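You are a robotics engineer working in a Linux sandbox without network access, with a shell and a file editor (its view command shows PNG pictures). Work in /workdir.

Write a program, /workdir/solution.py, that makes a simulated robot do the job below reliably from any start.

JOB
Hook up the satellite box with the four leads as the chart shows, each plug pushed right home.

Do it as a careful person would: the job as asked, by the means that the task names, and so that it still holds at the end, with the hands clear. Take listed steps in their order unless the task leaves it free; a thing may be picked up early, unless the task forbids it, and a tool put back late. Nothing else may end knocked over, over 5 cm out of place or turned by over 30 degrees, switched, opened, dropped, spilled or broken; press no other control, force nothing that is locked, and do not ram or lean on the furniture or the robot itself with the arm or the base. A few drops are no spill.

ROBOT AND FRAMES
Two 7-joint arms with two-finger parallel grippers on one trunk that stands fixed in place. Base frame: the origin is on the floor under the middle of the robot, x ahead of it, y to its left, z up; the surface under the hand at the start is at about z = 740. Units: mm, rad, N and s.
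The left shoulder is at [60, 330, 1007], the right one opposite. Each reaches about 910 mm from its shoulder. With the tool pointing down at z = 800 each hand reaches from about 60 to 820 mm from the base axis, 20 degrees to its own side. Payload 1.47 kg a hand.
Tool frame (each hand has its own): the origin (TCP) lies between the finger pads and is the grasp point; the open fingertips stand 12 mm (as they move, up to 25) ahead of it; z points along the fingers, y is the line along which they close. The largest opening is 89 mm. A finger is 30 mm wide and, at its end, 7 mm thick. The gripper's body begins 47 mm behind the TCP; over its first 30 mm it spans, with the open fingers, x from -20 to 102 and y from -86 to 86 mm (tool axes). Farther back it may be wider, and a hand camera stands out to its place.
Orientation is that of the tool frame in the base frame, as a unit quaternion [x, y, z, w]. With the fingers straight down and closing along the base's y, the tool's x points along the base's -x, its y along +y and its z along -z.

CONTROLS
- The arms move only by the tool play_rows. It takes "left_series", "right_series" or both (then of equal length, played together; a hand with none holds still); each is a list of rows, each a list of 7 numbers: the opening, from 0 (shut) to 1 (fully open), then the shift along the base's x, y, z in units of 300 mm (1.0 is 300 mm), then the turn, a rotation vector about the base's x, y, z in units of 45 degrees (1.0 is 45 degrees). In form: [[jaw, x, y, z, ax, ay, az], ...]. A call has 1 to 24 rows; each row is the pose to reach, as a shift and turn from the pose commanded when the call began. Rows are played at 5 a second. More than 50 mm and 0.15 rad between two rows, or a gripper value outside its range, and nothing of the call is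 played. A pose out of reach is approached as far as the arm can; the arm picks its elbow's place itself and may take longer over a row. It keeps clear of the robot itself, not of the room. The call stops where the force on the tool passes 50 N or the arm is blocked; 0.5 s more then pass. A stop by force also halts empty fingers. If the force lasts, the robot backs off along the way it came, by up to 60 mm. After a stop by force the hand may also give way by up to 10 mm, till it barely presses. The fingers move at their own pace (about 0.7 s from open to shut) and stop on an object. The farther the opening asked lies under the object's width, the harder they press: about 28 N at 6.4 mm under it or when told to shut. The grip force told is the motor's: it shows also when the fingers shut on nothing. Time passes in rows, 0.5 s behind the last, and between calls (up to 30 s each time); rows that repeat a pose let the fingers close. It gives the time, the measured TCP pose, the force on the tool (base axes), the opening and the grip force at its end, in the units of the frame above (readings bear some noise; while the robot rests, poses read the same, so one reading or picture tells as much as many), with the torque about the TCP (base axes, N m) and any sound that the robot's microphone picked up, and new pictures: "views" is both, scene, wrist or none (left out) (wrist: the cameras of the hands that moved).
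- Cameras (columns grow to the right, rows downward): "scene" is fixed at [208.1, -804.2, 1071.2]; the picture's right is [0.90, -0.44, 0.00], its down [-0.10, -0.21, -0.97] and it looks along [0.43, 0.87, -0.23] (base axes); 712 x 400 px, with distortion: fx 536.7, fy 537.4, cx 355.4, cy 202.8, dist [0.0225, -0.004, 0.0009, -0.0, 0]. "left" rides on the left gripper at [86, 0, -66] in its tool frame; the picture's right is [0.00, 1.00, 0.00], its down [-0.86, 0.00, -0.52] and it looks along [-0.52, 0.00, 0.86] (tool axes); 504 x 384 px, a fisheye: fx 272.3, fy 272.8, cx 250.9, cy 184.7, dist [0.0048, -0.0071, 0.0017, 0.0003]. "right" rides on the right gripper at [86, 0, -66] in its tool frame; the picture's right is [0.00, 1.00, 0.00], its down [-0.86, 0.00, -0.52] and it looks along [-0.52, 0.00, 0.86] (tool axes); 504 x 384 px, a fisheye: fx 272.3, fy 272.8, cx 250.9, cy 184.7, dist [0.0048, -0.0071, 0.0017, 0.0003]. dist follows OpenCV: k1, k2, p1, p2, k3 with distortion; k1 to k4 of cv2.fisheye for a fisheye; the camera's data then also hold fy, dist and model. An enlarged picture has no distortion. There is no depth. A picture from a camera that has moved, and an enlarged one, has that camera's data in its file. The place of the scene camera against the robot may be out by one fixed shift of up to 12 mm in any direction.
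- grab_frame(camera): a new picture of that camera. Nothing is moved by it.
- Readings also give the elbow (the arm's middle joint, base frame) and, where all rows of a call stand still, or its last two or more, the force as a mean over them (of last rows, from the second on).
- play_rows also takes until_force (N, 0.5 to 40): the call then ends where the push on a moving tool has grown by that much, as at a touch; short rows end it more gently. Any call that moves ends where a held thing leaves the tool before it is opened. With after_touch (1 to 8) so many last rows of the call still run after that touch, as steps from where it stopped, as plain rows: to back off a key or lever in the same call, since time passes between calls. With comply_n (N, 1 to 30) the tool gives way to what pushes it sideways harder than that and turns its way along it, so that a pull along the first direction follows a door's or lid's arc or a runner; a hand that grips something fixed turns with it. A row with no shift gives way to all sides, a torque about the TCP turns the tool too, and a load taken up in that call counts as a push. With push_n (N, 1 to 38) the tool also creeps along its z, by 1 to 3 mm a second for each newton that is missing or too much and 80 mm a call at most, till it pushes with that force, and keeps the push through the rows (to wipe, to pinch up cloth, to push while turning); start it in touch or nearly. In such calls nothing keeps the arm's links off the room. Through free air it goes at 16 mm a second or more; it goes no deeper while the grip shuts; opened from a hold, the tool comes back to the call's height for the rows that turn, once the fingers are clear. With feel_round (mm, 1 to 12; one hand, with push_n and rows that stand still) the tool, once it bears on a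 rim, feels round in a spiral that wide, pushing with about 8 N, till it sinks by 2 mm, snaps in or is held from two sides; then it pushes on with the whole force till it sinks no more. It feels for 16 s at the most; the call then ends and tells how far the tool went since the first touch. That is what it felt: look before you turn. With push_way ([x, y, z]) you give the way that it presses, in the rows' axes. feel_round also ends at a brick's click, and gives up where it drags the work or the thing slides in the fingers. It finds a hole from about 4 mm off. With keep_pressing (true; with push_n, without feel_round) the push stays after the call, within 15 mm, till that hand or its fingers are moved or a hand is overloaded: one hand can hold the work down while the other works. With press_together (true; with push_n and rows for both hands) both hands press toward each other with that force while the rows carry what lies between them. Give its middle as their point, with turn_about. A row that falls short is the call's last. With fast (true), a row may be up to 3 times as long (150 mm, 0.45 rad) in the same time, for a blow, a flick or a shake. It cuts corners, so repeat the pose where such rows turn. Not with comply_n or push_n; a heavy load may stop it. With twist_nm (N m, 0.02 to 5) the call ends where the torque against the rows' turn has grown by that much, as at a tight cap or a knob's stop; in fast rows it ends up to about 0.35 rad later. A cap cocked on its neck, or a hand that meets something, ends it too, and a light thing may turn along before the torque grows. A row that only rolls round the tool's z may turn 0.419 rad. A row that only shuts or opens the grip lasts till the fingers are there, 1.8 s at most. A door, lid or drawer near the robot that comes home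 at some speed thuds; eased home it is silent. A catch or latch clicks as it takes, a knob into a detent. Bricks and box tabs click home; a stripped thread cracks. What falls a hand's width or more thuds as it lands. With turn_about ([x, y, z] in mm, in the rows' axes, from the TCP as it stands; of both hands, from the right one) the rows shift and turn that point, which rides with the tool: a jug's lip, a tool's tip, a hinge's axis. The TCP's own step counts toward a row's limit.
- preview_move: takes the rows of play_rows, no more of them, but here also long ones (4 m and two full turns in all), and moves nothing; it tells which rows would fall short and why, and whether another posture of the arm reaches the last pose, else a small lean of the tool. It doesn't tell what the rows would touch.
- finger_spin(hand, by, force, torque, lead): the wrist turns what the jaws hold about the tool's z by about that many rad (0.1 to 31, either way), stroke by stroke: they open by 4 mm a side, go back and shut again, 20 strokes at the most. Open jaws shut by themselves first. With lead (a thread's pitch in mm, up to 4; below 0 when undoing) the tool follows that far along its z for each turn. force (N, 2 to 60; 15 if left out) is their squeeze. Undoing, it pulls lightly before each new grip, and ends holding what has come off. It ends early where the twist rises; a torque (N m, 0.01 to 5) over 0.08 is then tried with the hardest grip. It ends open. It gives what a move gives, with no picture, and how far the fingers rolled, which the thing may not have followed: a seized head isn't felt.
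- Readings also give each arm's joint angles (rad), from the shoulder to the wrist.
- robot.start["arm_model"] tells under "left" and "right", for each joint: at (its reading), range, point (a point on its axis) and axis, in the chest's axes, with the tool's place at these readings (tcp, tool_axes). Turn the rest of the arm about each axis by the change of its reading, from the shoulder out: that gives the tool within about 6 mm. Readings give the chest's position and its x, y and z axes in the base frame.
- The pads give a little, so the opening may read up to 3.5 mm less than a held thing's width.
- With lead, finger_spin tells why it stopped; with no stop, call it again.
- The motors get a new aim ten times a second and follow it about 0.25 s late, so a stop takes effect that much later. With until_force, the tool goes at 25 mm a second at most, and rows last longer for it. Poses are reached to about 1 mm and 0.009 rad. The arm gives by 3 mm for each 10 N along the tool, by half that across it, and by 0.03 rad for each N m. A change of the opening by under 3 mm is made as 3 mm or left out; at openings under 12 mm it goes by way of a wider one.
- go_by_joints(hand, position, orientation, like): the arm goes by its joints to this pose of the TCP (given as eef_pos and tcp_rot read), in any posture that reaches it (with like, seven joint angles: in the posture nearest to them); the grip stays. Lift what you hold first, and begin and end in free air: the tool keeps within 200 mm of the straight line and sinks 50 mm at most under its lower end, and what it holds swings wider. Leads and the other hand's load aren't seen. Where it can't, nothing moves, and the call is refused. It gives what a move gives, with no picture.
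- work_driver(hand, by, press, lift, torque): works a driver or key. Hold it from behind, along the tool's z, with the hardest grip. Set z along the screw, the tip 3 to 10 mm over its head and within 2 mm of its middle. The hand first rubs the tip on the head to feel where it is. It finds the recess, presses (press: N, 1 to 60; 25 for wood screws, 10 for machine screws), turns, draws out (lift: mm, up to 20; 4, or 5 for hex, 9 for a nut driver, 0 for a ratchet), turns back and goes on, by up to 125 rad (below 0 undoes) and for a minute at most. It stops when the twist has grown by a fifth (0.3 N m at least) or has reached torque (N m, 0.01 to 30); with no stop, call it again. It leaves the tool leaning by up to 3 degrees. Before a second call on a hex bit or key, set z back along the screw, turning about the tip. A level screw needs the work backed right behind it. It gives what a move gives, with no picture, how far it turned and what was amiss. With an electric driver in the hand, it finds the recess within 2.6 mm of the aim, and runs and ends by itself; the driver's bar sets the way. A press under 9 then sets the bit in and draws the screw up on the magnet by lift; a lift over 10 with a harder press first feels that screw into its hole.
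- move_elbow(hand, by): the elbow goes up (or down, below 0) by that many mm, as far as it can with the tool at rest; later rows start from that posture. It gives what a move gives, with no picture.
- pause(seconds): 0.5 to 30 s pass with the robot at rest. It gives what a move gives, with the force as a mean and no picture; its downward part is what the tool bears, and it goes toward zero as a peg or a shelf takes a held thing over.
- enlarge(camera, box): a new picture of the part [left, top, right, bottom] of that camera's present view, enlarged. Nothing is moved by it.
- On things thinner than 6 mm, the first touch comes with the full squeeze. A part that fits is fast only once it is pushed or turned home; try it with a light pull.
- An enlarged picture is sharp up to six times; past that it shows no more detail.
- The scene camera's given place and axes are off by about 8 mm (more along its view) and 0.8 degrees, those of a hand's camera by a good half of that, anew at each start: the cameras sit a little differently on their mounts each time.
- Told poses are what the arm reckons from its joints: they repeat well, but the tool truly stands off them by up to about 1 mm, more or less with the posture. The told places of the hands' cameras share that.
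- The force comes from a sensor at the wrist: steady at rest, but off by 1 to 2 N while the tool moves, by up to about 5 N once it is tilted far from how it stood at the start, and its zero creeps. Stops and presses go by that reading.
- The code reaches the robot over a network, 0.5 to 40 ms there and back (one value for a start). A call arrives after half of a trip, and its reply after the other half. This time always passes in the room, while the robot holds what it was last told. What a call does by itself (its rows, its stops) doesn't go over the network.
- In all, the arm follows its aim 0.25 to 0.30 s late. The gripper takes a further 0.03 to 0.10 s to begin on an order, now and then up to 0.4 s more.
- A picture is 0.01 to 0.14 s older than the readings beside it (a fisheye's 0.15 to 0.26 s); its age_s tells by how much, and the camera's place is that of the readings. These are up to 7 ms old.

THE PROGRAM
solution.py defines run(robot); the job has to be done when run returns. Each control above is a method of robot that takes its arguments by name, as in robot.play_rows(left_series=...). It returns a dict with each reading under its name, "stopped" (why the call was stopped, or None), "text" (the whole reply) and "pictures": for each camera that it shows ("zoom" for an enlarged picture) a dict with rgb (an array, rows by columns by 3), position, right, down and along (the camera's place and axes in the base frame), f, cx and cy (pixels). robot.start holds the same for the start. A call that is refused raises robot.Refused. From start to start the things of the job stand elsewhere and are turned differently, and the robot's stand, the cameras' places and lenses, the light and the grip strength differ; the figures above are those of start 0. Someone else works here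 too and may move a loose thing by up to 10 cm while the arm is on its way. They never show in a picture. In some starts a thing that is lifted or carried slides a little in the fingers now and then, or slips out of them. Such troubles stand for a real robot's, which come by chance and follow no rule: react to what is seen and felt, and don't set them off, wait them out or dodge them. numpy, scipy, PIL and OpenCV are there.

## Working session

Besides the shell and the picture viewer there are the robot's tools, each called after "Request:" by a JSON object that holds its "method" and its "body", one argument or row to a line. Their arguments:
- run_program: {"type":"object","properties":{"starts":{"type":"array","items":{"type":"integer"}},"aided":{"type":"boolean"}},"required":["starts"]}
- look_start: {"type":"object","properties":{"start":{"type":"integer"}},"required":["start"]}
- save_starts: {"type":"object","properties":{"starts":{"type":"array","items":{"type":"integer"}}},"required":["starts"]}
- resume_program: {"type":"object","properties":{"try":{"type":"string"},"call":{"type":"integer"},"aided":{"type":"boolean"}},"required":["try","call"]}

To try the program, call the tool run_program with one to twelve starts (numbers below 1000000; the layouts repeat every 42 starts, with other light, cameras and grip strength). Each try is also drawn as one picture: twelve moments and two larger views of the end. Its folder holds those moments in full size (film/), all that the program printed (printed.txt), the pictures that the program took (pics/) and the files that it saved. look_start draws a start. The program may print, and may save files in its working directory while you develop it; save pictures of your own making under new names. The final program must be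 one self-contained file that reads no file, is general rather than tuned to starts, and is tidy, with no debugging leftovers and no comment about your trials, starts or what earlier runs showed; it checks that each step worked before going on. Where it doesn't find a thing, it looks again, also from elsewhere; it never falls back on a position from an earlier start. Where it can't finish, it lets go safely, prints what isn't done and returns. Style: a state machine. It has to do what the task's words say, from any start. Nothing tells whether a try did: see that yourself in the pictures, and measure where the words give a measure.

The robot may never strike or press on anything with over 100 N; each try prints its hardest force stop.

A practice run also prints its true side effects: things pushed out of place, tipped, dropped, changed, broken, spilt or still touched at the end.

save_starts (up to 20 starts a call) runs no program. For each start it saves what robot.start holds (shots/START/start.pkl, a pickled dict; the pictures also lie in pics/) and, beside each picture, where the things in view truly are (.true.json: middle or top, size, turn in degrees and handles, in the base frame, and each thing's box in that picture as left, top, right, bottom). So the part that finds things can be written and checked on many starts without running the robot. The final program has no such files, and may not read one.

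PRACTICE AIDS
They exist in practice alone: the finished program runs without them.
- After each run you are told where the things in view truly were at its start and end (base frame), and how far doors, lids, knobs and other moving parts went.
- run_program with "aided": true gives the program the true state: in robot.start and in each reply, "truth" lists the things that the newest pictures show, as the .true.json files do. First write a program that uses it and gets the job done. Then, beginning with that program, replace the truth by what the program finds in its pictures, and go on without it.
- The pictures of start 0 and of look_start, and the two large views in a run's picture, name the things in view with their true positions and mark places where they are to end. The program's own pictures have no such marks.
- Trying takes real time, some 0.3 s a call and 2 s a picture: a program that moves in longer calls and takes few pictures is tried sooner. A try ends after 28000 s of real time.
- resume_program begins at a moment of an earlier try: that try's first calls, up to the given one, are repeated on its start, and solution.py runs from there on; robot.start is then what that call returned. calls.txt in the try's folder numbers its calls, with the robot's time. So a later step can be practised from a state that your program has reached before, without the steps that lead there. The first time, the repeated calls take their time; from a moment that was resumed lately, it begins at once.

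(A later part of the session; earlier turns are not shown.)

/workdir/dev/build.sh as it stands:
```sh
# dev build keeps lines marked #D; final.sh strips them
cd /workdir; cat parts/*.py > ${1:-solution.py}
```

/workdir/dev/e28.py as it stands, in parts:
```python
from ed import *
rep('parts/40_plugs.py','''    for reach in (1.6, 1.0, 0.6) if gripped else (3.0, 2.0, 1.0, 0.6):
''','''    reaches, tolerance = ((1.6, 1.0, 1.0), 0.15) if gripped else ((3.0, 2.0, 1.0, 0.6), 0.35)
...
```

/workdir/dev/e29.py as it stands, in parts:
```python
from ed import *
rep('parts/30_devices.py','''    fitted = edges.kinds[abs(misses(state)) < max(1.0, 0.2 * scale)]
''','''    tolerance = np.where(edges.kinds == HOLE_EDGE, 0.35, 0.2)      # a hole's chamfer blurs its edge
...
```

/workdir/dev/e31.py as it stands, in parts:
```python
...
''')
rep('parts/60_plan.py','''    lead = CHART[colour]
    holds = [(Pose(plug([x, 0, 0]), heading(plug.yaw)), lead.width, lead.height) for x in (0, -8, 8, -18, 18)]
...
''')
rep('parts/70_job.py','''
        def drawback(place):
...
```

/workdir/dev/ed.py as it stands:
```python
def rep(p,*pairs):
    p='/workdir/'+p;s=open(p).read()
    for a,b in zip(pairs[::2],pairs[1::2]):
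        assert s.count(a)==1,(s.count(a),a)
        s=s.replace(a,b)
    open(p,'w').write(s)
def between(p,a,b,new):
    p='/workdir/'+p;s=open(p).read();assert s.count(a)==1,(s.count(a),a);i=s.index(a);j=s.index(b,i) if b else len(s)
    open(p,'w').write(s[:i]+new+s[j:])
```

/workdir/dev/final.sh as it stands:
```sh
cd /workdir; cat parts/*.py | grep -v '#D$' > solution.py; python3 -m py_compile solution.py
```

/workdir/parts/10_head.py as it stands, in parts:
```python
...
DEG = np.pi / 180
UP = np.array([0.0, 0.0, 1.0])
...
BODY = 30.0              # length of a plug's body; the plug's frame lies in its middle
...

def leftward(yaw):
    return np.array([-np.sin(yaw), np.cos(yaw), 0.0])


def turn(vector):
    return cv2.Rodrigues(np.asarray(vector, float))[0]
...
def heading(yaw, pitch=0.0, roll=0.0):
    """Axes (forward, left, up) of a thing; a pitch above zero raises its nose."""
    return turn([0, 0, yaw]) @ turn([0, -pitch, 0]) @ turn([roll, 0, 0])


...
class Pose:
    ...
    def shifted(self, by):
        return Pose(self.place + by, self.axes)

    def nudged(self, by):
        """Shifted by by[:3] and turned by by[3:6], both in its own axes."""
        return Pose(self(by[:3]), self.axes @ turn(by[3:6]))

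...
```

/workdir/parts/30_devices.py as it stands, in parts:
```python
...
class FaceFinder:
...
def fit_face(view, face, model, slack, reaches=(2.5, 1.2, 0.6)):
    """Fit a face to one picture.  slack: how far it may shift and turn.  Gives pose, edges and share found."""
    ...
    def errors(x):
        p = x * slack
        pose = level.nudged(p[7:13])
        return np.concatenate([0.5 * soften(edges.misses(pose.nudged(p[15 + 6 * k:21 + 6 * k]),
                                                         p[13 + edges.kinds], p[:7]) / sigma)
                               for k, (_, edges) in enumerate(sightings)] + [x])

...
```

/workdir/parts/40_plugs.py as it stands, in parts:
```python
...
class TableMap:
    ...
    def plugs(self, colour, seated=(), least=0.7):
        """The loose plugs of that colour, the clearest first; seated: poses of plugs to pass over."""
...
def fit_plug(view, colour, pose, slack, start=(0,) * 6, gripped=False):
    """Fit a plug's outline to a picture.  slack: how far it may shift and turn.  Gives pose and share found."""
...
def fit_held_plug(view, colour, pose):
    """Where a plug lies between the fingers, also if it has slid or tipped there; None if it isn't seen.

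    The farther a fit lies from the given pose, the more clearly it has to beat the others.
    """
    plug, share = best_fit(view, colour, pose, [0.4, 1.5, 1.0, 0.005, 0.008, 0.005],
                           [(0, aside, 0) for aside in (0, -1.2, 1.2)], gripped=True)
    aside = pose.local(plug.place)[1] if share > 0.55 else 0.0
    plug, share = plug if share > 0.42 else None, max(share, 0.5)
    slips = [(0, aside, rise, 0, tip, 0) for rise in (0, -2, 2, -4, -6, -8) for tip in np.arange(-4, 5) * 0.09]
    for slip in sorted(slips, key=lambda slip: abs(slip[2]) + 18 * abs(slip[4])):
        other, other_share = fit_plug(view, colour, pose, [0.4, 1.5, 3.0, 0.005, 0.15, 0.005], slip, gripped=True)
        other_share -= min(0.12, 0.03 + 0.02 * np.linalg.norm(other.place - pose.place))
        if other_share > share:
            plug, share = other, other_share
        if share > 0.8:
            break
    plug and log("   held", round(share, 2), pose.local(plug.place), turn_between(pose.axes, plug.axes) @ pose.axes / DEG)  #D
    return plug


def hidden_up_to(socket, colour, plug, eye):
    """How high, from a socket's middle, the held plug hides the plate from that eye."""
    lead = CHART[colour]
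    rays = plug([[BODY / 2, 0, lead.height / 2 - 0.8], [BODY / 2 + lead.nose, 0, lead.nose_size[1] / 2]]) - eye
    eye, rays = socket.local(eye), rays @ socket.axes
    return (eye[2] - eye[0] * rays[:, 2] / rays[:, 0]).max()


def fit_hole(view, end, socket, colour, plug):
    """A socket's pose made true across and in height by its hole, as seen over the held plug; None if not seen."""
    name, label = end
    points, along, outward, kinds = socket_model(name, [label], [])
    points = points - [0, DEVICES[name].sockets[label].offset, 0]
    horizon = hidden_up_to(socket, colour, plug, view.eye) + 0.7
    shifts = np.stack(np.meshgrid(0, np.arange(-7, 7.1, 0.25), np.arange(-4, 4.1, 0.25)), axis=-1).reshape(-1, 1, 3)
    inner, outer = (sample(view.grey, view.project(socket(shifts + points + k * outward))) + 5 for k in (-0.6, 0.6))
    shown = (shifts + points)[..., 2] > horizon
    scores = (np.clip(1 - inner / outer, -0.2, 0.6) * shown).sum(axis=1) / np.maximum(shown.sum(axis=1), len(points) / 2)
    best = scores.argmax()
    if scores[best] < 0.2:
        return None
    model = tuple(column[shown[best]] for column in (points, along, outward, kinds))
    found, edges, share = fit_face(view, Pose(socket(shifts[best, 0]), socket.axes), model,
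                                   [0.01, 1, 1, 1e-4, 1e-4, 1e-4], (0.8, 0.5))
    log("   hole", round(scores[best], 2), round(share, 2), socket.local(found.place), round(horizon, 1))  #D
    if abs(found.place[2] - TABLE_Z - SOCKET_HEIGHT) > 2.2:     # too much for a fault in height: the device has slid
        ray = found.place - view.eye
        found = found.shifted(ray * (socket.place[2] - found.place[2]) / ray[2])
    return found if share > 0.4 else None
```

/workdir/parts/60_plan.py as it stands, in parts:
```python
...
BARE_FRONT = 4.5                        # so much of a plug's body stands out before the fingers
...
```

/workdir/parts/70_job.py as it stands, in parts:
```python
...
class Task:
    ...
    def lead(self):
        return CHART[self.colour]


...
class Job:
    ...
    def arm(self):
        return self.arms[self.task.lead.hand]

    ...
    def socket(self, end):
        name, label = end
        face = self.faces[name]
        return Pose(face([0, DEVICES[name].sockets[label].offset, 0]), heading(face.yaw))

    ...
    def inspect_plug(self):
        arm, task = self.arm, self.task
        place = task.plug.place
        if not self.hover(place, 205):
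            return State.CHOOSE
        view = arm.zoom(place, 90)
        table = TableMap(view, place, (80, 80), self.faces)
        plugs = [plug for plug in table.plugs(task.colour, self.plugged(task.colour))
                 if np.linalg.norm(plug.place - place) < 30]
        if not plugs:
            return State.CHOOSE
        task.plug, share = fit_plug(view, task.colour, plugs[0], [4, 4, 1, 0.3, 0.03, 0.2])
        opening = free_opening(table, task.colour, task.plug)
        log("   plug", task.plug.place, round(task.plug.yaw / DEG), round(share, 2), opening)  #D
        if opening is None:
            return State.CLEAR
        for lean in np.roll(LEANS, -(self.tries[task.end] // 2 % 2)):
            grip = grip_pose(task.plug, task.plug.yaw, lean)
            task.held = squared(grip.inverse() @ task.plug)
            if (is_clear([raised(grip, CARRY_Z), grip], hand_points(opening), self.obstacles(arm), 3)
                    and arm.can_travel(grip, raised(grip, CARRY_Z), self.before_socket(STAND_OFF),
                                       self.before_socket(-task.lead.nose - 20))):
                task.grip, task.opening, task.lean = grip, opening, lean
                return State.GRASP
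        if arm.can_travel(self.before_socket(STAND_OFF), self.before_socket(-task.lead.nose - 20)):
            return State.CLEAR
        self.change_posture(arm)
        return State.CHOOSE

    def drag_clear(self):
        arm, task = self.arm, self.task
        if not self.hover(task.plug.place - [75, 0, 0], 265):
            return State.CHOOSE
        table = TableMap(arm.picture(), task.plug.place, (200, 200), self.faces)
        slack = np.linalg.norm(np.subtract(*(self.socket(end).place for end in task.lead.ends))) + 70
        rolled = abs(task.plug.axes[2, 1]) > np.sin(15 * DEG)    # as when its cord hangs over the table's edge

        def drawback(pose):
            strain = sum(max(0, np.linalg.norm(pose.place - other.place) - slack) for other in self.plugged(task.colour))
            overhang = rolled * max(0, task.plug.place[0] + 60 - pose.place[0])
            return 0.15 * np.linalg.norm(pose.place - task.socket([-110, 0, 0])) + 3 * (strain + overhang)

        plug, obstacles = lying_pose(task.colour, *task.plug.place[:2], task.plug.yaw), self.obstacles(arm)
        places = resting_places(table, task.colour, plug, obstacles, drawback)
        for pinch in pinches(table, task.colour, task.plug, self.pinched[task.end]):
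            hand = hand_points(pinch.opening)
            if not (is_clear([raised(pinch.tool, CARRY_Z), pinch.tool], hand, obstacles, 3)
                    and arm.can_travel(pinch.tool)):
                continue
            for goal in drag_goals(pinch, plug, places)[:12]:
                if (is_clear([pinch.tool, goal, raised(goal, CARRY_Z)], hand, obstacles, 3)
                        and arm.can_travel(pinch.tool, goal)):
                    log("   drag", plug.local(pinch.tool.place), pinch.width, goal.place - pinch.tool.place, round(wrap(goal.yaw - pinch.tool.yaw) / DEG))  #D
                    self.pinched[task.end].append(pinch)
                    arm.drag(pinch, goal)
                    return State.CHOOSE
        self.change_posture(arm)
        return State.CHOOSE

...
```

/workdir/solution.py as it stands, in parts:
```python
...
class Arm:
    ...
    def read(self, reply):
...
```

```bash
cd /workdir; sh dev/build.sh; python3 dev/rep.py 028; for s in 20 36; do grep -A8 "^GRASP ('green" runs/028_start$s/log.txt | grep "GRASP\|again\|grip\|drag\|pinch" | cut -c1-90; done; grep "SEAT ('box', 'AUDIO" runs/028_start20/log.txt
```

```text
028_start20 t1110 Yb:igc[DOWN] Wb:igcae[MISS]wa[DOWN] Wo:igca[DOWN] Yt:igca[DOWN] Gs:igc[DOWN] Ro:igcae[MISS]wa[DOWN] Yb:[search]H* Gb:ig[CLEAR] Rb:igc[DOWN] Wb:[search]H* Wo:[search].* Yt:[search].>* Gb:igcae[MISS]wa[DOWN] Rb:[search]H* Ro:.* Gs:[search].>* Gb:[search]H* V[gap1.1 0.92] F  slid b4 s3 t4 
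028_start36 t1132 Wo:igcae[MISS]wa[DOWN] Yb:igca[DOWN] Yt:igcae[MISS]wa[DOWN] Gs:ig[CLEAR] Ro:igc![DOWN] Yb:[search]H* Gb:igc[DOWN] Rb:igca[DOWN] Wb:igc![DOWN] Wb:[search]igcae??Hp* Wo:[search].* Yt:[search].>>*gp>[NOSNAP] Gb:[search]H* Rb:[search]H* Ro:.* Gs:igca[DOWN] Gs:[search].>* V F  slid b4 s3 t17 
GRASP ('green', ('speaker', 'INPUT')) @172 p44 t220
   again [ 431.9 -380.5  747.6] 0.1 -22 0.94
   grip 12.2 [ 0.1 -0.1  0.3]
GRASP ('green', ('box', 'AUDIO')) @317 p65 t409
   again [437.4 -39.8 747.6] 0.3 40 0.95
   grip 16.6 [-0.0  0.0  0.1]
   drag [ 0.0  0.0 21.0] 16.896359053882648 [ 60.6 -35.0   0.0] -2
   pinch 16.6 [-0.1 -0.2  0.7]
GRASP ('green', ('box', 'AUDIO')) @563 p103 t706
   again [493.6 -70.0 746.3] -0.2 -8 0.84
   grip 12.2 [ 0.0 -0.1  0.3]
GRASP ('green', ('speaker', 'INPUT')) @744 p127 t937
   again [ 414.1 -403.3  745.6] -0.1 0 0.92
   grip 12.2 [-0.2  0.1  0.1]
GRASP ('green', ('box', 'AUDIO')) @794 p135 t1003
   again [600.2 -73.2 745.6] -0.1 0 0.93
   grip 12.2 [-0.1  0.0  0.1]
GRASP ('green', ('speaker', 'INPUT')) @162 p40 t205
   again [ 445.4 -237.0  747.6] 0.1 -25 0.95
   grip 15.6 [0.0 0.1 0.1]
   drag [ 0.0  0.0 21.0] 15.96038761154219 [ 60.6 -35.0   0.0] 0
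   pinch 12.0 [0.3 0.6 0.3]
GRASP ('green', ('box', 'AUDIO')) @297 p60 t380
   again [433.8 108.9 746.0] -0.0 0 0.96
   grip 12.0 [0.0 0.0 0.2]
GRASP ('green', ('box', 'AUDIO')) @585 p106 t748
   again [411.1 145.0 746.2] 0.4 7 0.95
   grip 12.4 [0.0 0.0 0.2]
GRASP ('green', ('speaker', 'INPUT')) @796 p130 t1021
   again [ 505.1 -272.4  746.0] -0.2 0 0.94
   grip 12.0 [-0.1 -0.1  0.1]
GRASP ('green', ('speaker', 'INPUT')) @820 p136 t1053
   again [ 558.5 -315.6  746.1] -0.2 0 0.94
   grip 12.0 [-0.0 -0.1  0.1]
   SEAT ('box', 'AUDIO') 0.5 0.91 [-0.5  0.3 -0.0]
   SEAT ('box', 'AUDIO') 0.4 0.91 [-0.4  0.3 -0.0]
```

```bash
cd /workdir && grep -B2 "SEAT" runs/028_start20/log.txt | grep -v "^--\|^CHECK\|^VERIFY\|parked\|face" | cut -c1-130; grep -h "SEAT" runs/02[3-8]_*/log.txt | wc -l; for d in runs/02[3-8]_*; do tac $d/log.txt | grep SEAT | awk -v d=$d -F')' '!s[$1]++{split($2,a," "); if (a[1]>0.6) print d,$0}'; done; cat dev/gaps.py | head -30
```

```text
   socket [ 656.1 -111.4  775.5] 11.6 moved [-0.5 -0.0  0.1] mid [705.4  21.3 775.4]
   SEAT ('box', 'VIDEO') 0.1 0.91 [-0.1  0.5 -0.0]
   socket [609.9 127.5 775.6] 10.8 moved [-0.6  1.1  0.1] mid [706.5  21.7 775.5]
   SEAT ('box', 'DISH IN') 0.3 0.97 [-0.3 -0.0  0.0]
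RELEASE ('white', ('outlet', 'DISH')) @488 p89 t624
   SEAT ('outlet', 'DISH') 0.1 0.95 [-0.1 -0.0  0.0]
   socket [ 654.3 -217.2  775.1] 1.5 moved [-0.2  2.7 -0.0] mid [ 736.6 -245.1  775.0]
   SEAT ('television', 'VIDEO') 0.1 0.91 [-0.1 -0.1 -0.0]
   socket [628.2  33.0 776.2] 11.0 moved [-0.5 -0.5  0.2] mid [706.8  21.8 776.1]
   SEAT ('box', 'POWER') -0.2 0.9 [ 0.2  0.1 -0.0]
RELEASE ('red', ('outlet', 'POWER')) @720 p122 t907
   SEAT ('outlet', 'POWER') 0.3 0.9 [-0.3  0.3 -0.0]
   socket [ 616.9 -418.8  775.8] -4.5 moved [ 0.3 -0.5  0.1] mid [ 686.7 -424.3  775.8]
   SEAT ('speaker', 'INPUT') 0.1 0.91 [-0.1  0.0 -0.0]
   socket [649.2 -62.0 775.6] 11.8 moved [-1.2 -1.4 -0.2] mid [708.2  21.9 775.4]
   SEAT ('box', 'AUDIO') 0.5 0.91 [-0.5  0.3 -0.0]
   SEAT ('outlet', 'POWER') 0.3 0.9 [-0.3  0.5 -0.0]
   socket [630.0  31.9 776.1] 11.7 moved [ 0.5 -0.1  0.7] mid [708.7  21.6 776.0]
   SEAT ('box', 'POWER') 0.0 0.9 [-0.0  0.1 -0.0]
   SEAT ('outlet', 'DISH') 1.1 0.92 [-1.1  0.5 -0.0]
   socket [610.9 126.1 775.8] 11.5 moved [ 0.3  0.2 -0.4] mid [708.7  21.6 775.7]
   SEAT ('box', 'DISH IN') 0.4 0.96 [-0.4  0.1  0.0]
   socket [ 659.7 -111.0  776.1] 11.9 moved [ 0.6 -0.0  0.3] mid [708.5  21.8 776.1]
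   SEAT ('box', 'VIDEO') 0.3 0.91 [-0.3  0.6 -0.0]
   socket [ 654.4 -217.4  775.7] 1.5 moved [ 0.1 -0.1  0.6] mid [ 736.7 -245.3  775.6]
   SEAT ('television', 'VIDEO') 0.1 0.91 [-0.1 -0.1 -0.0]
   socket [649.4 -61.7 775.8] 11.8 moved [-0.1  0.4 -0.2] mid [708.4  22.2 775.7]
   SEAT ('box', 'AUDIO') 0.4 0.91 [-0.4  0.3 -0.0]
   socket [ 617.1 -418.4  775.8] -4.4 moved [ 0.1  0.5 -0.0] mid [ 686.9 -423.8  775.8]
   SEAT ('speaker', 'INPUT') 0.1 0.9 [-0.1  0.1 -0.0]
810
runs/023_start37    SEAT ('speaker', 'INPUT') 1.0 0.91 [-1.0  0.1 -0.0]
runs/024_start132    SEAT ('box', 'DISH IN') 0.8 0.97 [-0.8 -0.8  0.0]
runs/028_start20    SEAT ('outlet', 'DISH') 1.1 0.92 [-1.1  0.5 -0.0]
"""true seat errors at each SEAT look (aided runs)"""
import sys,glob,re,pickle,numpy as np
for d in sorted(glob.glob(f'/workdir/runs/{sys.argv[1]}_start*')):
    kept=pickle.load(open(d+'/kept.pkl','rb'));pics={k[0]:k for k in kept if k[1]=='pic'}
    if d.endswith('16'):
        for t in pics[max(pics)-12][4]:
            if 'lead' not in t['name']: print({a:b for a,b in t.items() if a!='box'})
```

```bash
cd /workdir; sh dev/final.sh; wc -l solution.py; awk 'length>120{print FILENAME": "FNR": "length": "$0}' solution.py; python3 - <<'EOF'
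import ast,re,collections
src=open('/workdir/solution.py').read();t=ast.parse(src)
words=collections.Counter(re.findall(r'[A-Za-z_]\w*',src))
for n in ast.walk(t):
    if isinstance(n,(ast.FunctionDef,ast.ClassDef)) and words[n.name]<2 and not n.name.startswith('__'):print('unused def',n.name)
    if isinstance(n,ast.FunctionDef):
        st={x.id for x in ast.walk(n) if isinstance(x,ast.Name) and isinstance(x.ctx,ast.Store)}|{a.arg for a in n.args.args}
        ld={x.id for x in ast.walk(n) if isinstance(x,ast.Name) and isinstance(x.ctx,ast.Load)}
        u=st-ld-{'_','self'}
        if u:print('unused local',n.name,u)
for n in t.body:
    if isinstance(n,ast.Assign):
        for x in ast.walk(n.targets[0]):
            if isinstance(x,ast.Name) and words[x.id]<2:print('unused const',x.id)
    if isinstance(n,(ast.Import,ast.ImportFrom)):
        for a in n.names:
            if words[(a.asname or a.name)]<2:print('unused import',a.name)
import builtins
defined={x.id for x in ast.walk(t) if isinstance(x,ast.Name) and isinstance(x.ctx,ast.Store)}|{x.name for x in ast.walk(t) if isinstance(x,(ast.FunctionDef,ast.ClassDef))}|{x.arg for x in ast.walk(t) if isinstance(x,ast.arg)}|{(a.asname or a.name) for x in ast.walk(t) if isinstance(x,(ast.Import,ast.ImportFrom)) for a in x.names}|{x.name for x in ast.walk(t) if isinstance(x,ast.ExceptHandler)}
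print('undefined',{x.id for x in ast.walk(t) if isinstance(x,ast.Name)}-defined-set(dir(builtins)))
attrs=collections.Counter((x.attr,type(x.ctx).__name__) for x in ast.walk(t) if isinstance(x,ast.Attribute))
print('stored only',[a for a,c in attrs if c=='Store' and (a,'Load') not in attrs])
EOF
grep -n "log(\|keep(\|truth\|open(" solution.py
```

```text
1648 solution.py
solution.py: 509: 132:     return (state * slack)[:7], level.nudged((state * slack)[7:13]), abs(state[15:]).max() < 6 and np.mean(errors(state) ** 2) < 0.4
solution.py: 739: 121:     scores = (np.clip(1 - inner / outer, -0.2, 0.6) * shown).sum(axis=1) / np.maximum(shown.sum(axis=1), len(points) / 2)
solution.py: 1015: 122:     tool = Pose(plug.place, heading(yaw, pitch)) @ Pose(np.array([BODY / 2 - BARE_FRONT - toe[0], 0, -6 - heel[2]]), axes)
solution.py: 1353: 125:         return tool.shifted(-UP * (4 + hidden_up_to(task.socket, task.colour, tool @ task.held, tool(self.arm.mount.place))))
solution.py: 1466: 121:             strain = sum(max(0, np.linalg.norm(pose.place - other.place) - slack) for other in self.plugged(task.colour))
unused def leftward
unused local fit_hole {'edges'}
unused local inspect_plug {'share'}
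undefined set()
stored only []
550:        redness, yellowness = np.moveaxis(-np.diff(np.log((self.rgb + 8) / (table + 8))), -1, 0)
```

View /workdir/start0/pics/000_scene.png

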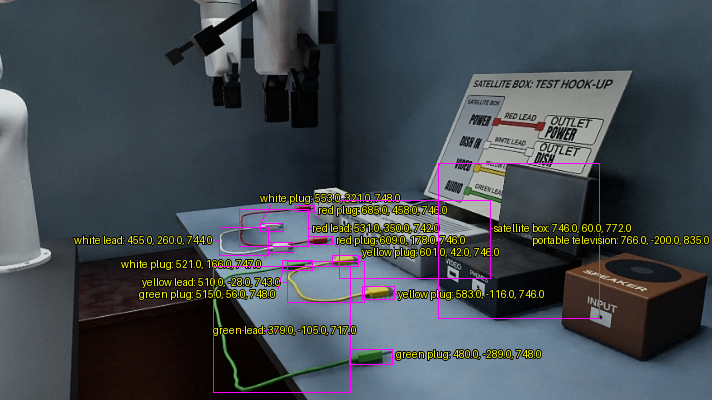

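```bash
cd /workdir/dev && cat > e32.py <<'EOF'
from ed import *
rep('parts/10_head.py','''def leftward(yaw):
    return np.array([-np.sin(yaw), np.cos(yaw), 0.0])


''','')
rep('parts/30_devices.py','''    return (state * slack)[:7], level.nudged((state * slack)[7:13]), abs(state[15:]).max() < 6 and np.mean(errors(state) ** 2) < 0.4
''','''    agreed = abs(state[15:]).max() < 6 and np.mean(errors(state) ** 2) < 0.4
    return (state * slack)[:7], level.nudged((state * slack)[7:13]), agreed
''')
rep('parts/40_plugs.py','''    scores = (np.clip(1 - inner / outer, -0.2, 0.6) * shown).sum(axis=1) / np.maximum(shown.sum(axis=1), len(points) / 2)
''','''    contrast = np.clip(1 - inner / outer, -0.2, 0.6) * shown
    scores = contrast.sum(axis=1) / np.maximum(shown.sum(axis=1), len(points) / 2)
''','''    found, edges, share = fit_face(view, Pose(socket(shifts[best, 0]), socket.axes), model,
                                   [0.01''','''    found, _, share = fit_face(view, Pose(socket(shifts[best, 0]), socket.axes), model,
                               [0.01''','''    plug, share = plug if share > 0.42 else None, max(share, 0.5)
''','''    plug = plug if share > 0.42 else None
    share = max(share, 0.5)
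''')
rep('parts/60_plan.py','''    tool = Pose(plug.place, heading(yaw, pitch)) @ Pose(np.array([BODY / 2 - BARE_FRONT - toe[0], 0, -6 - heel[2]]), axes)
''','''    hold = Pose(np.array([BODY / 2 - BARE_FRONT - toe[0], 0, -6 - heel[2]]), axes)
    tool = Pose(plug.place, heading(yaw, pitch)) @ hold
''')
rep('parts/70_job.py','''        return tool.shifted(-UP * (4 + hidden_up_to(task.socket, task.colour, tool @ task.held, tool(self.arm.mount.place))))
''','''        hidden = hidden_up_to(task.socket, task.colour, tool @ task.held, tool(self.arm.mount.place))
        return tool.shifted(-UP * (hidden + 4))
''','''        slack = np.linalg.norm(np.subtract(*(self.socket(end).place for end in task.lead.ends))) + 70
''','''        span = np.linalg.norm(np.subtract(*(self.socket(end).place for end in task.lead.ends))) + 70
''','other.place) - slack) for','other.place) - span) for',
'task.plug, share = fit_plug(view, task.colour, plugs[0]','task.plug, _ = fit_plug(view, task.colour, plugs[0]',
'round(task.plug.yaw / DEG), round(share, 2), opening)','round(task.plug.yaw / DEG), opening)')
EOF
PYTHONPATH=. python3 e32.py; cd ..; sh dev/final.sh; awk 'length>120' solution.py; python3 -c "import solution"; grep -n "#" solution.py | grep -v "^[0-9]*:# ---" | cut -c1-150; sed -n '/^    def grasp/,/^    def carry/p' solution.py; tail -22 solution.py
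```

```text
26:    offset: float        # to the left of the middle of the device's face
27:    hole: tuple          # (diameter,) or (width, height)
28:    label: tuple         # width and height of the lettering over it
33:    size: tuple          # width, depth and height of the case
34:    shades: tuple        # of the face, the socket plates and the lettering
41:    ends: tuple          # the two sockets that the chart joins, the left one first
43:    width: float         # of a plug's body
45:    nose: float          # length of the metal part
46:    nose_size: tuple     # its width and height
77:BODY = 30.0              # length of a plug's body; the plug's frame lies in its middle
78:ROUNDING = 3.0           # of the body's edges
79:BOOT = (10.0, 4.5, 3.0)  # the cone behind the body: length, root radius, end radius
80:CORD = 2.0               # radius
82:FINGER_REACH = 25.0      # of the nearly shut fingers past the TCP
83:OPEN_REACH = 12.0        # of the open ones
286:# A device's pose is that of its face: the origin in the middle of the row of
287:# sockets, x into the device, y to the left.
445:    tolerance = np.where(edges.kinds == HOLE_EDGE, 0.35, 0.2)      # a hole's chamfer blurs its edge
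490:    slack = np.r_[4, 4, 8, 0.006, 0.006, 0.006, 0.004,           # the camera
491:                  10, 10, 1.0, 0.002, 0.002, 0.05, 0.3, 0.3,     # the face and its edges
492:                  np.tile([0.25, 0.25, 0.25, 0.0005, 0.0005, 0.0005], len(sightings))]   # the arm, each time
510:# A plug's pose has its origin in the middle of the body and x toward the nose.
745:    if abs(found.place[2] - TABLE_Z - SOCKET_HEIGHT) > 2.2:     # too much for a fault in height: the device has slid
755:ELBOW_OUT = (1.0, -0.6, -0.6, 2.3, -0.3, 1.3, -2.6)      # two postures; each turns the hand farther one way
757:TRAVEL_Z = TABLE_Z + 125     # a TCP this high keeps the fingers over all but the television's screen
758:OVERHEAD_Z = TABLE_Z + 240   # and this high, over that too
915:        for _ in range(2):       # a move ends early where a thing leaves the fingers
987:LEANS = np.array([20, 10, 2]) * DEG     # how far forward the fingers may point while they hold a plug
988:BARE_FRONT = 4.5                        # so much of a plug's body stands out before the fingers
989:SPECKS = 5                              # square mm of another lead that don't count as being in the way
996:    width: float         # of what is held
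997:    top: float           # its height over the table
998:    distance: float      # from the plug's middle
1114:    plug: Pose               # where it was found
1115:    grip: Pose = None        # the tool as it takes the plug
1117:    held: Pose = None        # the plug in the tool's frame
1120:    misses: int = 0          # pushes that met the plate beside the hole
1121:    steady: bool = False     # the socket's device is fixed or held
1122:    pushes: int = 0          # pushes that left the plug in the socket
1132:MOST_SLIDE = 42.0        # of a loose device, from all pushes together
1133:STAND_OFF = 17.0         # from the nose to the socket while they are lined up
1135:TIGHT_GAP = 0.6          # a plug that stands out no more than this is right home
1136:SNAP_GAP = 1.5           # one that has snapped in may stand out so far if another push takes it no deeper
1137:STEADY_PUSH = 9.0        # the loose devices stand still under this force
1139:SHOVES = ((9, 13), (12,), (17,))     # brisk strokes that a device's mass holds against, for each push in turn
1140:TAP = 7                              # the stroke for a plug that has snapped in already
1141:# Where the other hand holds the box down: how far beside the socket and how far back, its lean and inward turn.
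1148:        self.sounds = set()      # a plug snaps in and pops out
1150:        self.faces = {}          # where each device is
1151:        self.slid = Counter()    # and how far the pushes have moved it
1152:        self.taken = set()       # sockets with a plug in them
1153:        self.snapped = set()     # those whose plug was heard to snap in
1154:        self.seated = set()      # those whose plug was seen right home
1170:    # -- helpers
1373:    # -- states
1464:        rolled = abs(task.plug.axes[2, 1]) > np.sin(15 * DEG)    # as when its cord hangs over the table's edge
    def grasp(self):
        arm, task = self.arm, self.task
        in_socket = task.end in self.taken
        failed = State.CHECK if in_socket else State.CLEAR
        if not arm.travel(task.grip.shifted(UP * 50), task.opening):
            return failed
        if not in_socket:
            view = arm.zoom(task.plug.place, 55)
            plug, share = best_fit(view, task.colour, task.plug, [0.4, 2, 4, 0.3, 0.15, 0.03],
                                   [(0, 0, rise) for rise in (0, 5, 10)])
            if share < 0.5:
                return State.CHOOSE
            task.plug, task.grip = plug, grip_pose(plug, plug.yaw, task.lean)
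        if arm.move(task.grip.shifted(UP * 16), until_force=4):
            arm.move(task.grip, until_force=4, rest=2)
        if np.linalg.norm(arm.pose.place - task.grip.place) > 2.5 or not arm.close_on(task.lead.width):
            return failed
        task.held = squared(arm.pose.inverse() @ task.plug)
        if not in_socket:
            return State.CARRY
        return State.BRACE if self.nose_tip()[0] > 4 else State.WITHDRAW

    def carry(self):
        return State.CHOOSE

    def verify(self):
        self.sounds.discard("pop")
        for end in [end for end in ENDS if end in self.taken]:
            plug = self.look_at_seat(end)
            if plug is not None and end not in self.seated and self.tries[end] < MOST_TRIES:
                self.tries[end] += 3
                self.task = Task(ENDS[end], end, plug)
                return State.CHECK
        return State.FINISH if len(self.taken) == len(ENDS) else State.CHOOSE

    def finish(self):
        for arm in sorted(self.arms.values(), key=lambda arm: arm.pose.place[2]):
            self.park(arm)
        for end, colour in ENDS.items():
            if end not in self.seated:
                print(f"Not done: the {colour} lead is not in the {end[0]}'s {end[1]} socket.")


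def run(robot):
    Job(robot).run()
```

```bash
cd /workdir && wc solution.py && python3 -c "import solution; print('ok')" && grep -n "#D" solution.py | head; ls runs | tail -5
```

```text
 1649  9337 78688 solution.py
ok
027_start20
027_start3
027_start5
028_start20
028_start36
```

```bash
cd /workdir && sed -n 1,420p solution.py
```

```text
"""Hook up the satellite box with its four leads, as the chart shows.

A state machine (class Job) finds the devices and the plugs with the hand
cameras, then takes one plug after the other, lines it up with its socket by
eye and pushes it home by feel.  Lengths are in mm, forces in N, angles in rad.
"""
from collections import Counter
from dataclasses import dataclass
from enum import Enum

import cv2
import numpy as np
from scipy import ndimage
from scipy.optimize import least_squares, minimize
from scipy.spatial.transform import Rotation

DEG = np.pi / 180
UP = np.array([0.0, 0.0, 1.0])
SIDE = {"left": 1.0, "right": -1.0}


# ---------------------------------------------------------------- the things

@dataclass(frozen=True)
class Socket:
    offset: float        # to the left of the middle of the device's face
    hole: tuple          # (diameter,) or (width, height)
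    label: tuple         # width and height of the lettering over it


@dataclass(frozen=True)
class Device:
    size: tuple          # width, depth and height of the case
    shades: tuple        # of the face, the socket plates and the lettering
    sockets: dict
    screwed_down: bool = False


@dataclass(frozen=True)
class Lead:
    ends: tuple          # the two sockets that the chart joins, the left one first
    hand: str
    width: float         # of a plug's body
    height: float
    nose: float          # length of the metal part
    nose_size: tuple     # its width and height


DEVICES = {
    "box": Device((300, 150, 64), (0.5, 0.75, 0.1), {
        "DISH IN": Socket(122, (10.2,), (38, 7.5)),
        "NETWORK": Socket(74, (13.2, 9.2), (38, 5.3)),
        "POWER": Socket(26, (6.7,), (38, 7.0)),
        "USB": Socket(-22, (13.2, 5.7), (27, 9.0)),
        "AUDIO": Socket(-70, (4.7,), (38, 8.7)),
        "VIDEO": Socket(-120, (15.2, 5.7), (38, 9.0))}),
    "television": Device((138, 163, 64), (0.15, 0.75, 0.75), {
        "VIDEO": Socket(30, (15.2, 5.7), (38, 9.0)),
        "PHONES": Socket(-30, (4.7,), (38, 6.7))}),
    "outlet": Device((108, 60, 64), (0.7, 0.72, 0.1), {
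        "POWER": Socket(27, (6.7,), (38, 7.0)),
        "DISH": Socket(-27, (10.2,), (30, 9.0))}, screwed_down=True),
    "speaker": Device((110, 140, 80), (0.25, 0.7, 0.7), {
        "INPUT": Socket(0, (4.7,), (38, 9.3))}),
}

CHART = {
    "red": Lead((("outlet", "POWER"), ("box", "POWER")), "left", 13, 13, 9.5, (5.5, 5.5)),
    "white": Lead((("outlet", "DISH"), ("box", "DISH IN")), "left", 15, 15, 9, (9, 9)),
    "yellow": Lead((("box", "VIDEO"), ("television", "VIDEO")), "right", 21, 12, 9, (14, 4.5)),
    "green": Lead((("box", "AUDIO"), ("speaker", "INPUT")), "right", 12, 12, 14, (3.5, 3.5)),
}

TABLE_Z = 740.0
SOCKET_HEIGHT = 36.0
PLATE = (28.0, 19.0)
BODY = 30.0              # length of a plug's body; the plug's frame lies in its middle
ROUNDING = 3.0           # of the body's edges
BOOT = (10.0, 4.5, 3.0)  # the cone behind the body: length, root radius, end radius
CORD = 2.0               # radius

FINGER_REACH = 25.0      # of the nearly shut fingers past the TCP
OPEN_REACH = 12.0        # of the open ones
FINGER_HALF = 15.0
FINGER_THICK = 7.0


# ------------------------------------------------------------------ geometry

def unit(v):
    return v / np.maximum(np.linalg.norm(v, axis=-1, keepdims=True), 1e-9)


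def wrap(angle):
    return (angle + np.pi) % (2 * np.pi) - np.pi


def ahead(yaw):
    return np.array([np.cos(yaw), np.sin(yaw), 0.0])


def turn(vector):
    return cv2.Rodrigues(np.asarray(vector, float))[0]


def turn_between(start, end):
    return Rotation.from_matrix(end @ start.T).as_rotvec()


def heading(yaw, pitch=0.0, roll=0.0):
    """Axes (forward, left, up) of a thing; a pitch above zero raises its nose."""
    return turn([0, 0, yaw]) @ turn([0, -pitch, 0]) @ turn([roll, 0, 0])


def hand_axes(yaw, lean, roll=0.0):
    """Tool axes with the fingers down, leaning forward, and the camera behind them."""
    return heading(yaw, 0.0, roll) @ heading(0.0, lean) @ np.diag([-1.0, 1.0, -1.0])


@dataclass
class Pose:
    place: np.ndarray
    axes: np.ndarray

    def __call__(self, points):
        return np.asarray(points, float) @ self.axes.T + self.place

    def __matmul__(self, other):
        return Pose(self(other.place), self.axes @ other.axes)

    def inverse(self):
        return Pose(-self.place @ self.axes, self.axes.T)

    def local(self, points):
        return (np.asarray(points, float) - self.place) @ self.axes

    def shifted(self, by):
        return Pose(self.place + by, self.axes)

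    def nudged(self, by):
        """Shifted by by[:3] and turned by by[3:6], both in its own axes."""
        return Pose(self(by[:3]), self.axes @ turn(by[3:6]))

    @property
    def yaw(self):
        return np.arctan2(self.axes[1, 0], self.axes[0, 0])

    @property
    def pitch(self):
        return np.arcsin(np.clip(self.axes[2, 0], -1, 1))


def box_corners(low, high):
    return np.array([[x, y, z] for x in (low[0], high[0]) for y in (low[1], high[1])
                     for z in (low[2], high[2])], float)


def solids(name):
    """The boxes (low and high corner) that a device fills, in the frame of its face."""
    width, depth, height = DEVICES[name].size
    boxes = [((0, -width / 2, -SOCKET_HEIGHT), (depth, width / 2, height - SOCKET_HEIGHT))]
    if name == "television":
        boxes.append(((118, -85, height - SOCKET_HEIGHT), (depth, 85, 190 - SOCKET_HEIGHT)))
    if name == "outlet":
        boxes.append(((15, -76, -SOCKET_HEIGHT), (45, 76, 5 - SOCKET_HEIGHT)))
    return boxes


# ------------------------------------------------------------------ pictures

def sample(image, pixels):
    """The image's values at an array of (column, row) places, black outside it."""
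    flat = np.clip(pixels, -1e4, 1e4).astype(np.float32).reshape(-1, 2)
    padded = np.zeros((-(-len(flat) // 1024) * 1024, 2), np.float32)
    padded[:len(flat)] = flat
    values = cv2.remap(image, padded.reshape(-1, 1024, 2), None, cv2.INTER_LINEAR)
    return values.reshape(-1, *image.shape[2:])[:len(flat)].reshape(pixels.shape[:-1] + image.shape[2:])


class View:
    """A picture with its camera.  fix corrects the camera's place, axes and focal length."""

    def __init__(self, picture, fix):
        self.rgb = np.asarray(picture["rgb"], np.float32)
        self.grey = self.rgb.mean(axis=2)
        axes = np.array([picture["right"], picture["down"], picture["along"]], float).T
        self.told = Pose(np.array(picture["position"], float), Rotation.from_matrix(axes).as_matrix())
        self.focal = np.array([picture["f"], picture.get("fy", picture["f"])])
        self.centre = np.array([picture["cx"], picture["cy"]])
        self.fisheye = picture["dist"] if picture.get("model") == "fisheye" else None
        self.fix = fix

    @property
    def eye(self):
        return self.told(self.fix[:3])

    def project(self, points, fix=None):
        fix = self.fix if fix is None else fix
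        v = self.told.nudged(fix).local(points)
        if self.fisheye is None:
            flat = v[..., :2] / np.maximum(v[..., 2:], 1.0)
        else:
            radius = np.maximum(np.hypot(v[..., 0], v[..., 1]), 1e-9)
            angle = np.arctan2(radius, v[..., 2])
            angle = angle * np.polyval([*self.fisheye[::-1], 1.0], angle ** 2)
            flat = v[..., :2] * (angle / radius)[..., None]
        return flat * self.focal * (1 + fix[6]) + self.centre

    def shows(self, pixels, margin=2):
        rows, columns = self.grey.shape
        inside = ((pixels > margin) & (pixels < [columns - 1 - margin, rows - 1 - margin])).all(axis=-1)
        if self.fisheye is not None:
            inside &= np.linalg.norm(pixels - self.centre, axis=-1) < 1.03 * self.focal[0]
        return inside

    def scale(self, point):
        """Pixels for each mm at that point."""
        return self.focal[0] / np.linalg.norm(point - self.eye)


@dataclass
class Edges:
    """Edge points of a model (in its frame) and where a picture shows them."""
    view: View
    points: np.ndarray
    outward: np.ndarray
    kinds: np.ndarray
    seen: np.ndarray
    normals: np.ndarray

    def misses(self, pose, swell=0.0, fix=None):
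        """How far the model's edges lie outside those seen, in pixels."""
        pixels = self.view.project(pose(self.points + self.outward * np.reshape(swell, (-1, 1))), fix)
        return ((pixels - self.seen) * self.normals).sum(axis=1)


def edge_frames(view, pose, model):
    """Places, directions and outward normals in the picture of a model's edge points."""
    points, along, outward, _ = model
    pixels = view.project(pose(points))
    tangents = unit(view.project(pose(points + 0.1 * along)) - pixels)
    normals = tangents[:, ::-1] * [1, -1]
    normals *= np.sign(((view.project(pose(points + 0.1 * outward)) - pixels) * normals).sum(axis=1))[:, None]
    return pixels, tangents, normals


def find_edges(view, pose, model, reach, strength):
    """Search across each edge of the model, reach pixels either way, for the clearest step.

    strength rates a step from the colours just inside and just outside it; 1 is barely enough.
    """
    pixels, tangents, normals = edge_frames(view, pose, model)
    steps = np.arange(-np.ceil(reach) - 3, np.ceil(reach) + 3.1, 0.5)
    grid = (pixels[:, None, None] + normals[:, None, None] * steps[None, :, None, None]
            + tangents[:, None, None] * np.arange(-2.0, 3.0)[None, None, :, None])
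    profile = ndimage.gaussian_filter1d(sample(view.rgb, grid).mean(axis=2), 1.5, axis=1)
    rating = strength(profile[:, :-6], profile[:, 6:])
    steps = steps[3:-3]
    peaks = (rating[:, 1:-1] >= rating[:, :-2]) & (rating[:, 1:-1] > rating[:, 2:])
    weighted = peaks * rating[:, 1:-1] * np.exp(-0.5 * (steps[1:-1] / reach) ** 2)
    best = weighted.argmax(axis=1) + 1
    before, top, after = (rating[np.arange(len(best)), best + k] for k in (-1, 0, 1))
    shift = steps[best] + 0.25 * (after - before) / np.maximum(2 * top - before - after, 1e-6)
    good = (weighted.max(axis=1) > 0) & (top > 1) & view.shows(pixels, reach + 4)
    return Edges(view, model[0][good], model[2][good], model[3][good],
                 (pixels + normals * shift[:, None])[good], normals[good])


def soften(errors):
    """Errors (in sigmas) reshaped so that least squares cares little for outliers."""
    return np.sign(errors) * np.sqrt(2 * np.log1p(0.5 * errors ** 2))


def line_edge(start, end, outward, kind, spacing):
    start, end = np.asarray(start, float), np.asarray(end, float)
    count = max(2, int(np.linalg.norm(end - start) / spacing))
    return [(start + (end - start) * (k + 0.5) / count, unit(end - start), outward, kind) for k in range(count)]


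def as_model(rows):
    """Rows of (point, direction, outward, kind) as four arrays."""
    return tuple(np.array(column) for column in zip(*rows))


# ------------------------------------------------------- seeing the devices
# A device's pose is that of its face: the origin in the middle of the row of
# sockets, x into the device, y to the left.

HOLE_EDGE, PLATE_EDGE = 0, 1
FACE_ROWS = (24.0, -24.0)


def face_pose(x, y, yaw, rise=0.0):
    return Pose(np.array([x, y, TABLE_Z + SOCKET_HEIGHT + rise]), heading(yaw))


def detail(image):
    return image - cv2.blur(image, (17, 17))


def draw_face(name, pitch):
    """What a device's face looks like from the front, at pitch mm for each pixel."""
    device, fine = DEVICES[name], 8
    face, plate, ink = device.shades
    columns, rows = int((device.size[0] - 6) / pitch), int((FACE_ROWS[0] - FACE_ROWS[1]) / pitch)
    y, z = np.meshgrid(((columns * fine - 1) / 2 - np.arange(columns * fine)) * pitch / fine,
                       FACE_ROWS[0] - (np.arange(rows * fine) + 0.5) * pitch / fine)
    image = np.full(y.shape, face, np.float32)
    for label, socket in device.sockets.items():
        across = socket.offset - y
        image[(abs(across) < PLATE[0] / 2) & (abs(z) < PLATE[1] / 2)] = plate
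        if len(socket.hole) == 1:
            image[np.hypot(across, z) < socket.hole[0] / 2] = 0.05
        else:
            image[(abs(across) < socket.hole[0] / 2) & (abs(z) < socket.hole[1] / 2)] = 0.05
        text = cv2.putText(np.zeros((80, 400), np.uint8), label, (10, 60), cv2.FONT_HERSHEY_SIMPLEX, 2, 1, 8)
        left, top, width, height = cv2.boundingRect(text)
        cover = sample(text.astype(np.float32), np.stack(
            [left + (across / socket.label[0] + 0.5) * width,
             top + ((16.5 - z) / socket.label[1] + 0.5) * height], axis=-1))
        image += cover * (ink - image)
    return cv2.GaussianBlur(cv2.resize(image, (columns, rows), interpolation=cv2.INTER_AREA), (0, 0), 0.8)


def bare_part(name, taken, shape, pitch):
    """The part of a face's drawing that the plugs in the taken sockets can't hide."""
    bare = np.ones(shape, bool)
    y = ((shape[1] - 1) / 2 - np.arange(shape[1])) * pitch
    for label, socket in DEVICES[name].sockets.items():
        if (name, label) in taken:
            bare[int((FACE_ROWS[0] - 8) / pitch):, abs(y - socket.offset) < 24] = False
    return bare


class FaceFinder:
    """Finds the devices' faces in a wide picture by trying upright planes against their drawings."""
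    PITCH = 2.0

    def __init__(self, view):
        self.camera = view.told.nudged(view.fix)
        self.lens = np.array([[250.0, 0, 400], [0, 250.0, 260], [0, 0, 1]])
        column, row = np.meshgrid(np.arange(800.0), np.arange(520.0))
        rays = np.stack([column, row, np.ones_like(row)], axis=-1) @ np.linalg.inv(self.lens).T
        self.rgb = cv2.GaussianBlur(sample(view.rgb, view.project(self.camera(100 * rays))), (0, 0), 0.7)
        self.grey = self.rgb.mean(axis=2)

    def front(self, image, face, columns, rows):
        """The picture laid on the plane of that face."""
        corner = self.camera.local(face([0, (columns - 1) * self.PITCH / 2, FACE_ROWS[0] - self.PITCH / 2]))
        steps = -self.PITCH * self.camera.axes.T @ face.axes[:, 1:]
        return cv2.warpPerspective(image, self.lens @ np.column_stack([steps, corner]), (columns, rows),
                                   flags=cv2.INTER_LINEAR | cv2.WARP_INVERSE_MAP)

    def likeness(self, drawing, bare, face):
        patch = detail(self.front(self.grey, face, *drawing.shape[::-1]))[bare]
        return np.corrcoef(patch, drawing[bare])[0, 1] if patch.std() > 2 else 0.0

    def is_brown(self, face):
        """Is the face much redder than the light things on it?"""
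        colours = self.front(self.rgb, face, 50, 24).reshape(-1, 3) + 5
        light = colours[np.argsort(colours.sum(axis=1))[-60:]].mean(axis=0)
        red, _, blue = np.median(colours, axis=0) / light
        return red > 1.4 * blue

    def find(self, name, others, taken):
        """The best place for that device clear of the others, and how well it matches (up to 1)."""
        drawing = detail(draw_face(name, self.PITCH))
        rows, columns = drawing.shape
        bare = bare_part(name, taken, drawing.shape, self.PITCH)
        guesses = []
        for yaw in np.arange(-44, 45, 4 if name == "box" else 8) * DEG:
            for distance in np.geomspace(120, 620, 130):
                plane = face_pose(*(self.camera.place + distance * ahead(yaw))[:2], yaw)
                strip = detail(self.front(self.grey, plane, 560, rows))
                scores = cv2.matchTemplate(strip, drawing, cv2.TM_CCOEFF_NORMED)[0]
                scores[scores > 0.99] = 0
                for k in np.flatnonzero((scores == ndimage.maximum_filter1d(scores, 31)) & (scores > 0.3)):
                    guesses.append((scores[k], *plane([0, ((560 - columns) / 2 - k) * self.PITCH, 0])[:2], yaw, 0))
        best, tried = (None, 0.0), []
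        for _, *guess in sorted(guesses, reverse=True):
            face = face_pose(*guess)
            if (any(np.linalg.norm(face.place - place) < 12 for place in tried)
                    or any(overlap(name, face, *other) for other in others.items() if other[0] != name)
                    or self.is_brown(face) != (name == "speaker")):
                continue
            tried.append(face.place)
            fit = minimize(lambda p: (p[3] / 70) ** 2 - self.likeness(drawing, bare, face_pose(*p)), guess,
                           method="Nelder-Mead", options={
                "initial_simplex": guess + np.vstack([np.zeros(4), np.diag([2, 2, 0.04, 2])]), "maxfev": 250})
            if -fit.fun > best[1]:
                best = (face_pose(*fit.x), -fit.fun)
            if len(tried) == 8:
                break
        return best


def overlap(name, face, other_name, other_face):
    """Would a device at that place stand in the other one, or right before or behind it?"""
    return abs(face.place[1] - other_face.place[1]) < (DEVICES[name].size[0] + DEVICES[other_name].size[0]) / 2 - 30


def socket_model(name, holes, plates):
    """The edges of these sockets' holes and of these sockets' plates."""
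    device, rows = DEVICES[name], []

    def rectangle(middle, width, height, kind, spacing):
        for sign in (1, -1):
            y, z = np.array([0, 1.0, 0]), sign * UP
            rows.extend(line_edge(middle + z * height / 2 - y * (width / 2 - 1),
                                  middle + z * height / 2 + y * (width / 2 - 1), z, kind, spacing))
            rows.extend(line_edge(middle + sign * y * width / 2 - z * (height / 2 - 1),
                                  middle + sign * y * width / 2 + z * (height / 2 - 1), sign * y, kind, spacing * 0.6))

    for label in holes:
        socket = device.sockets[label]
        middle = np.array([0.0, socket.offset, 0.0])
        if len(socket.hole) == 2:
            rectangle(middle, *socket.hole, HOLE_EDGE, 1.2)
        else:
            for angle in np.arange(24) * np.pi / 12:
```

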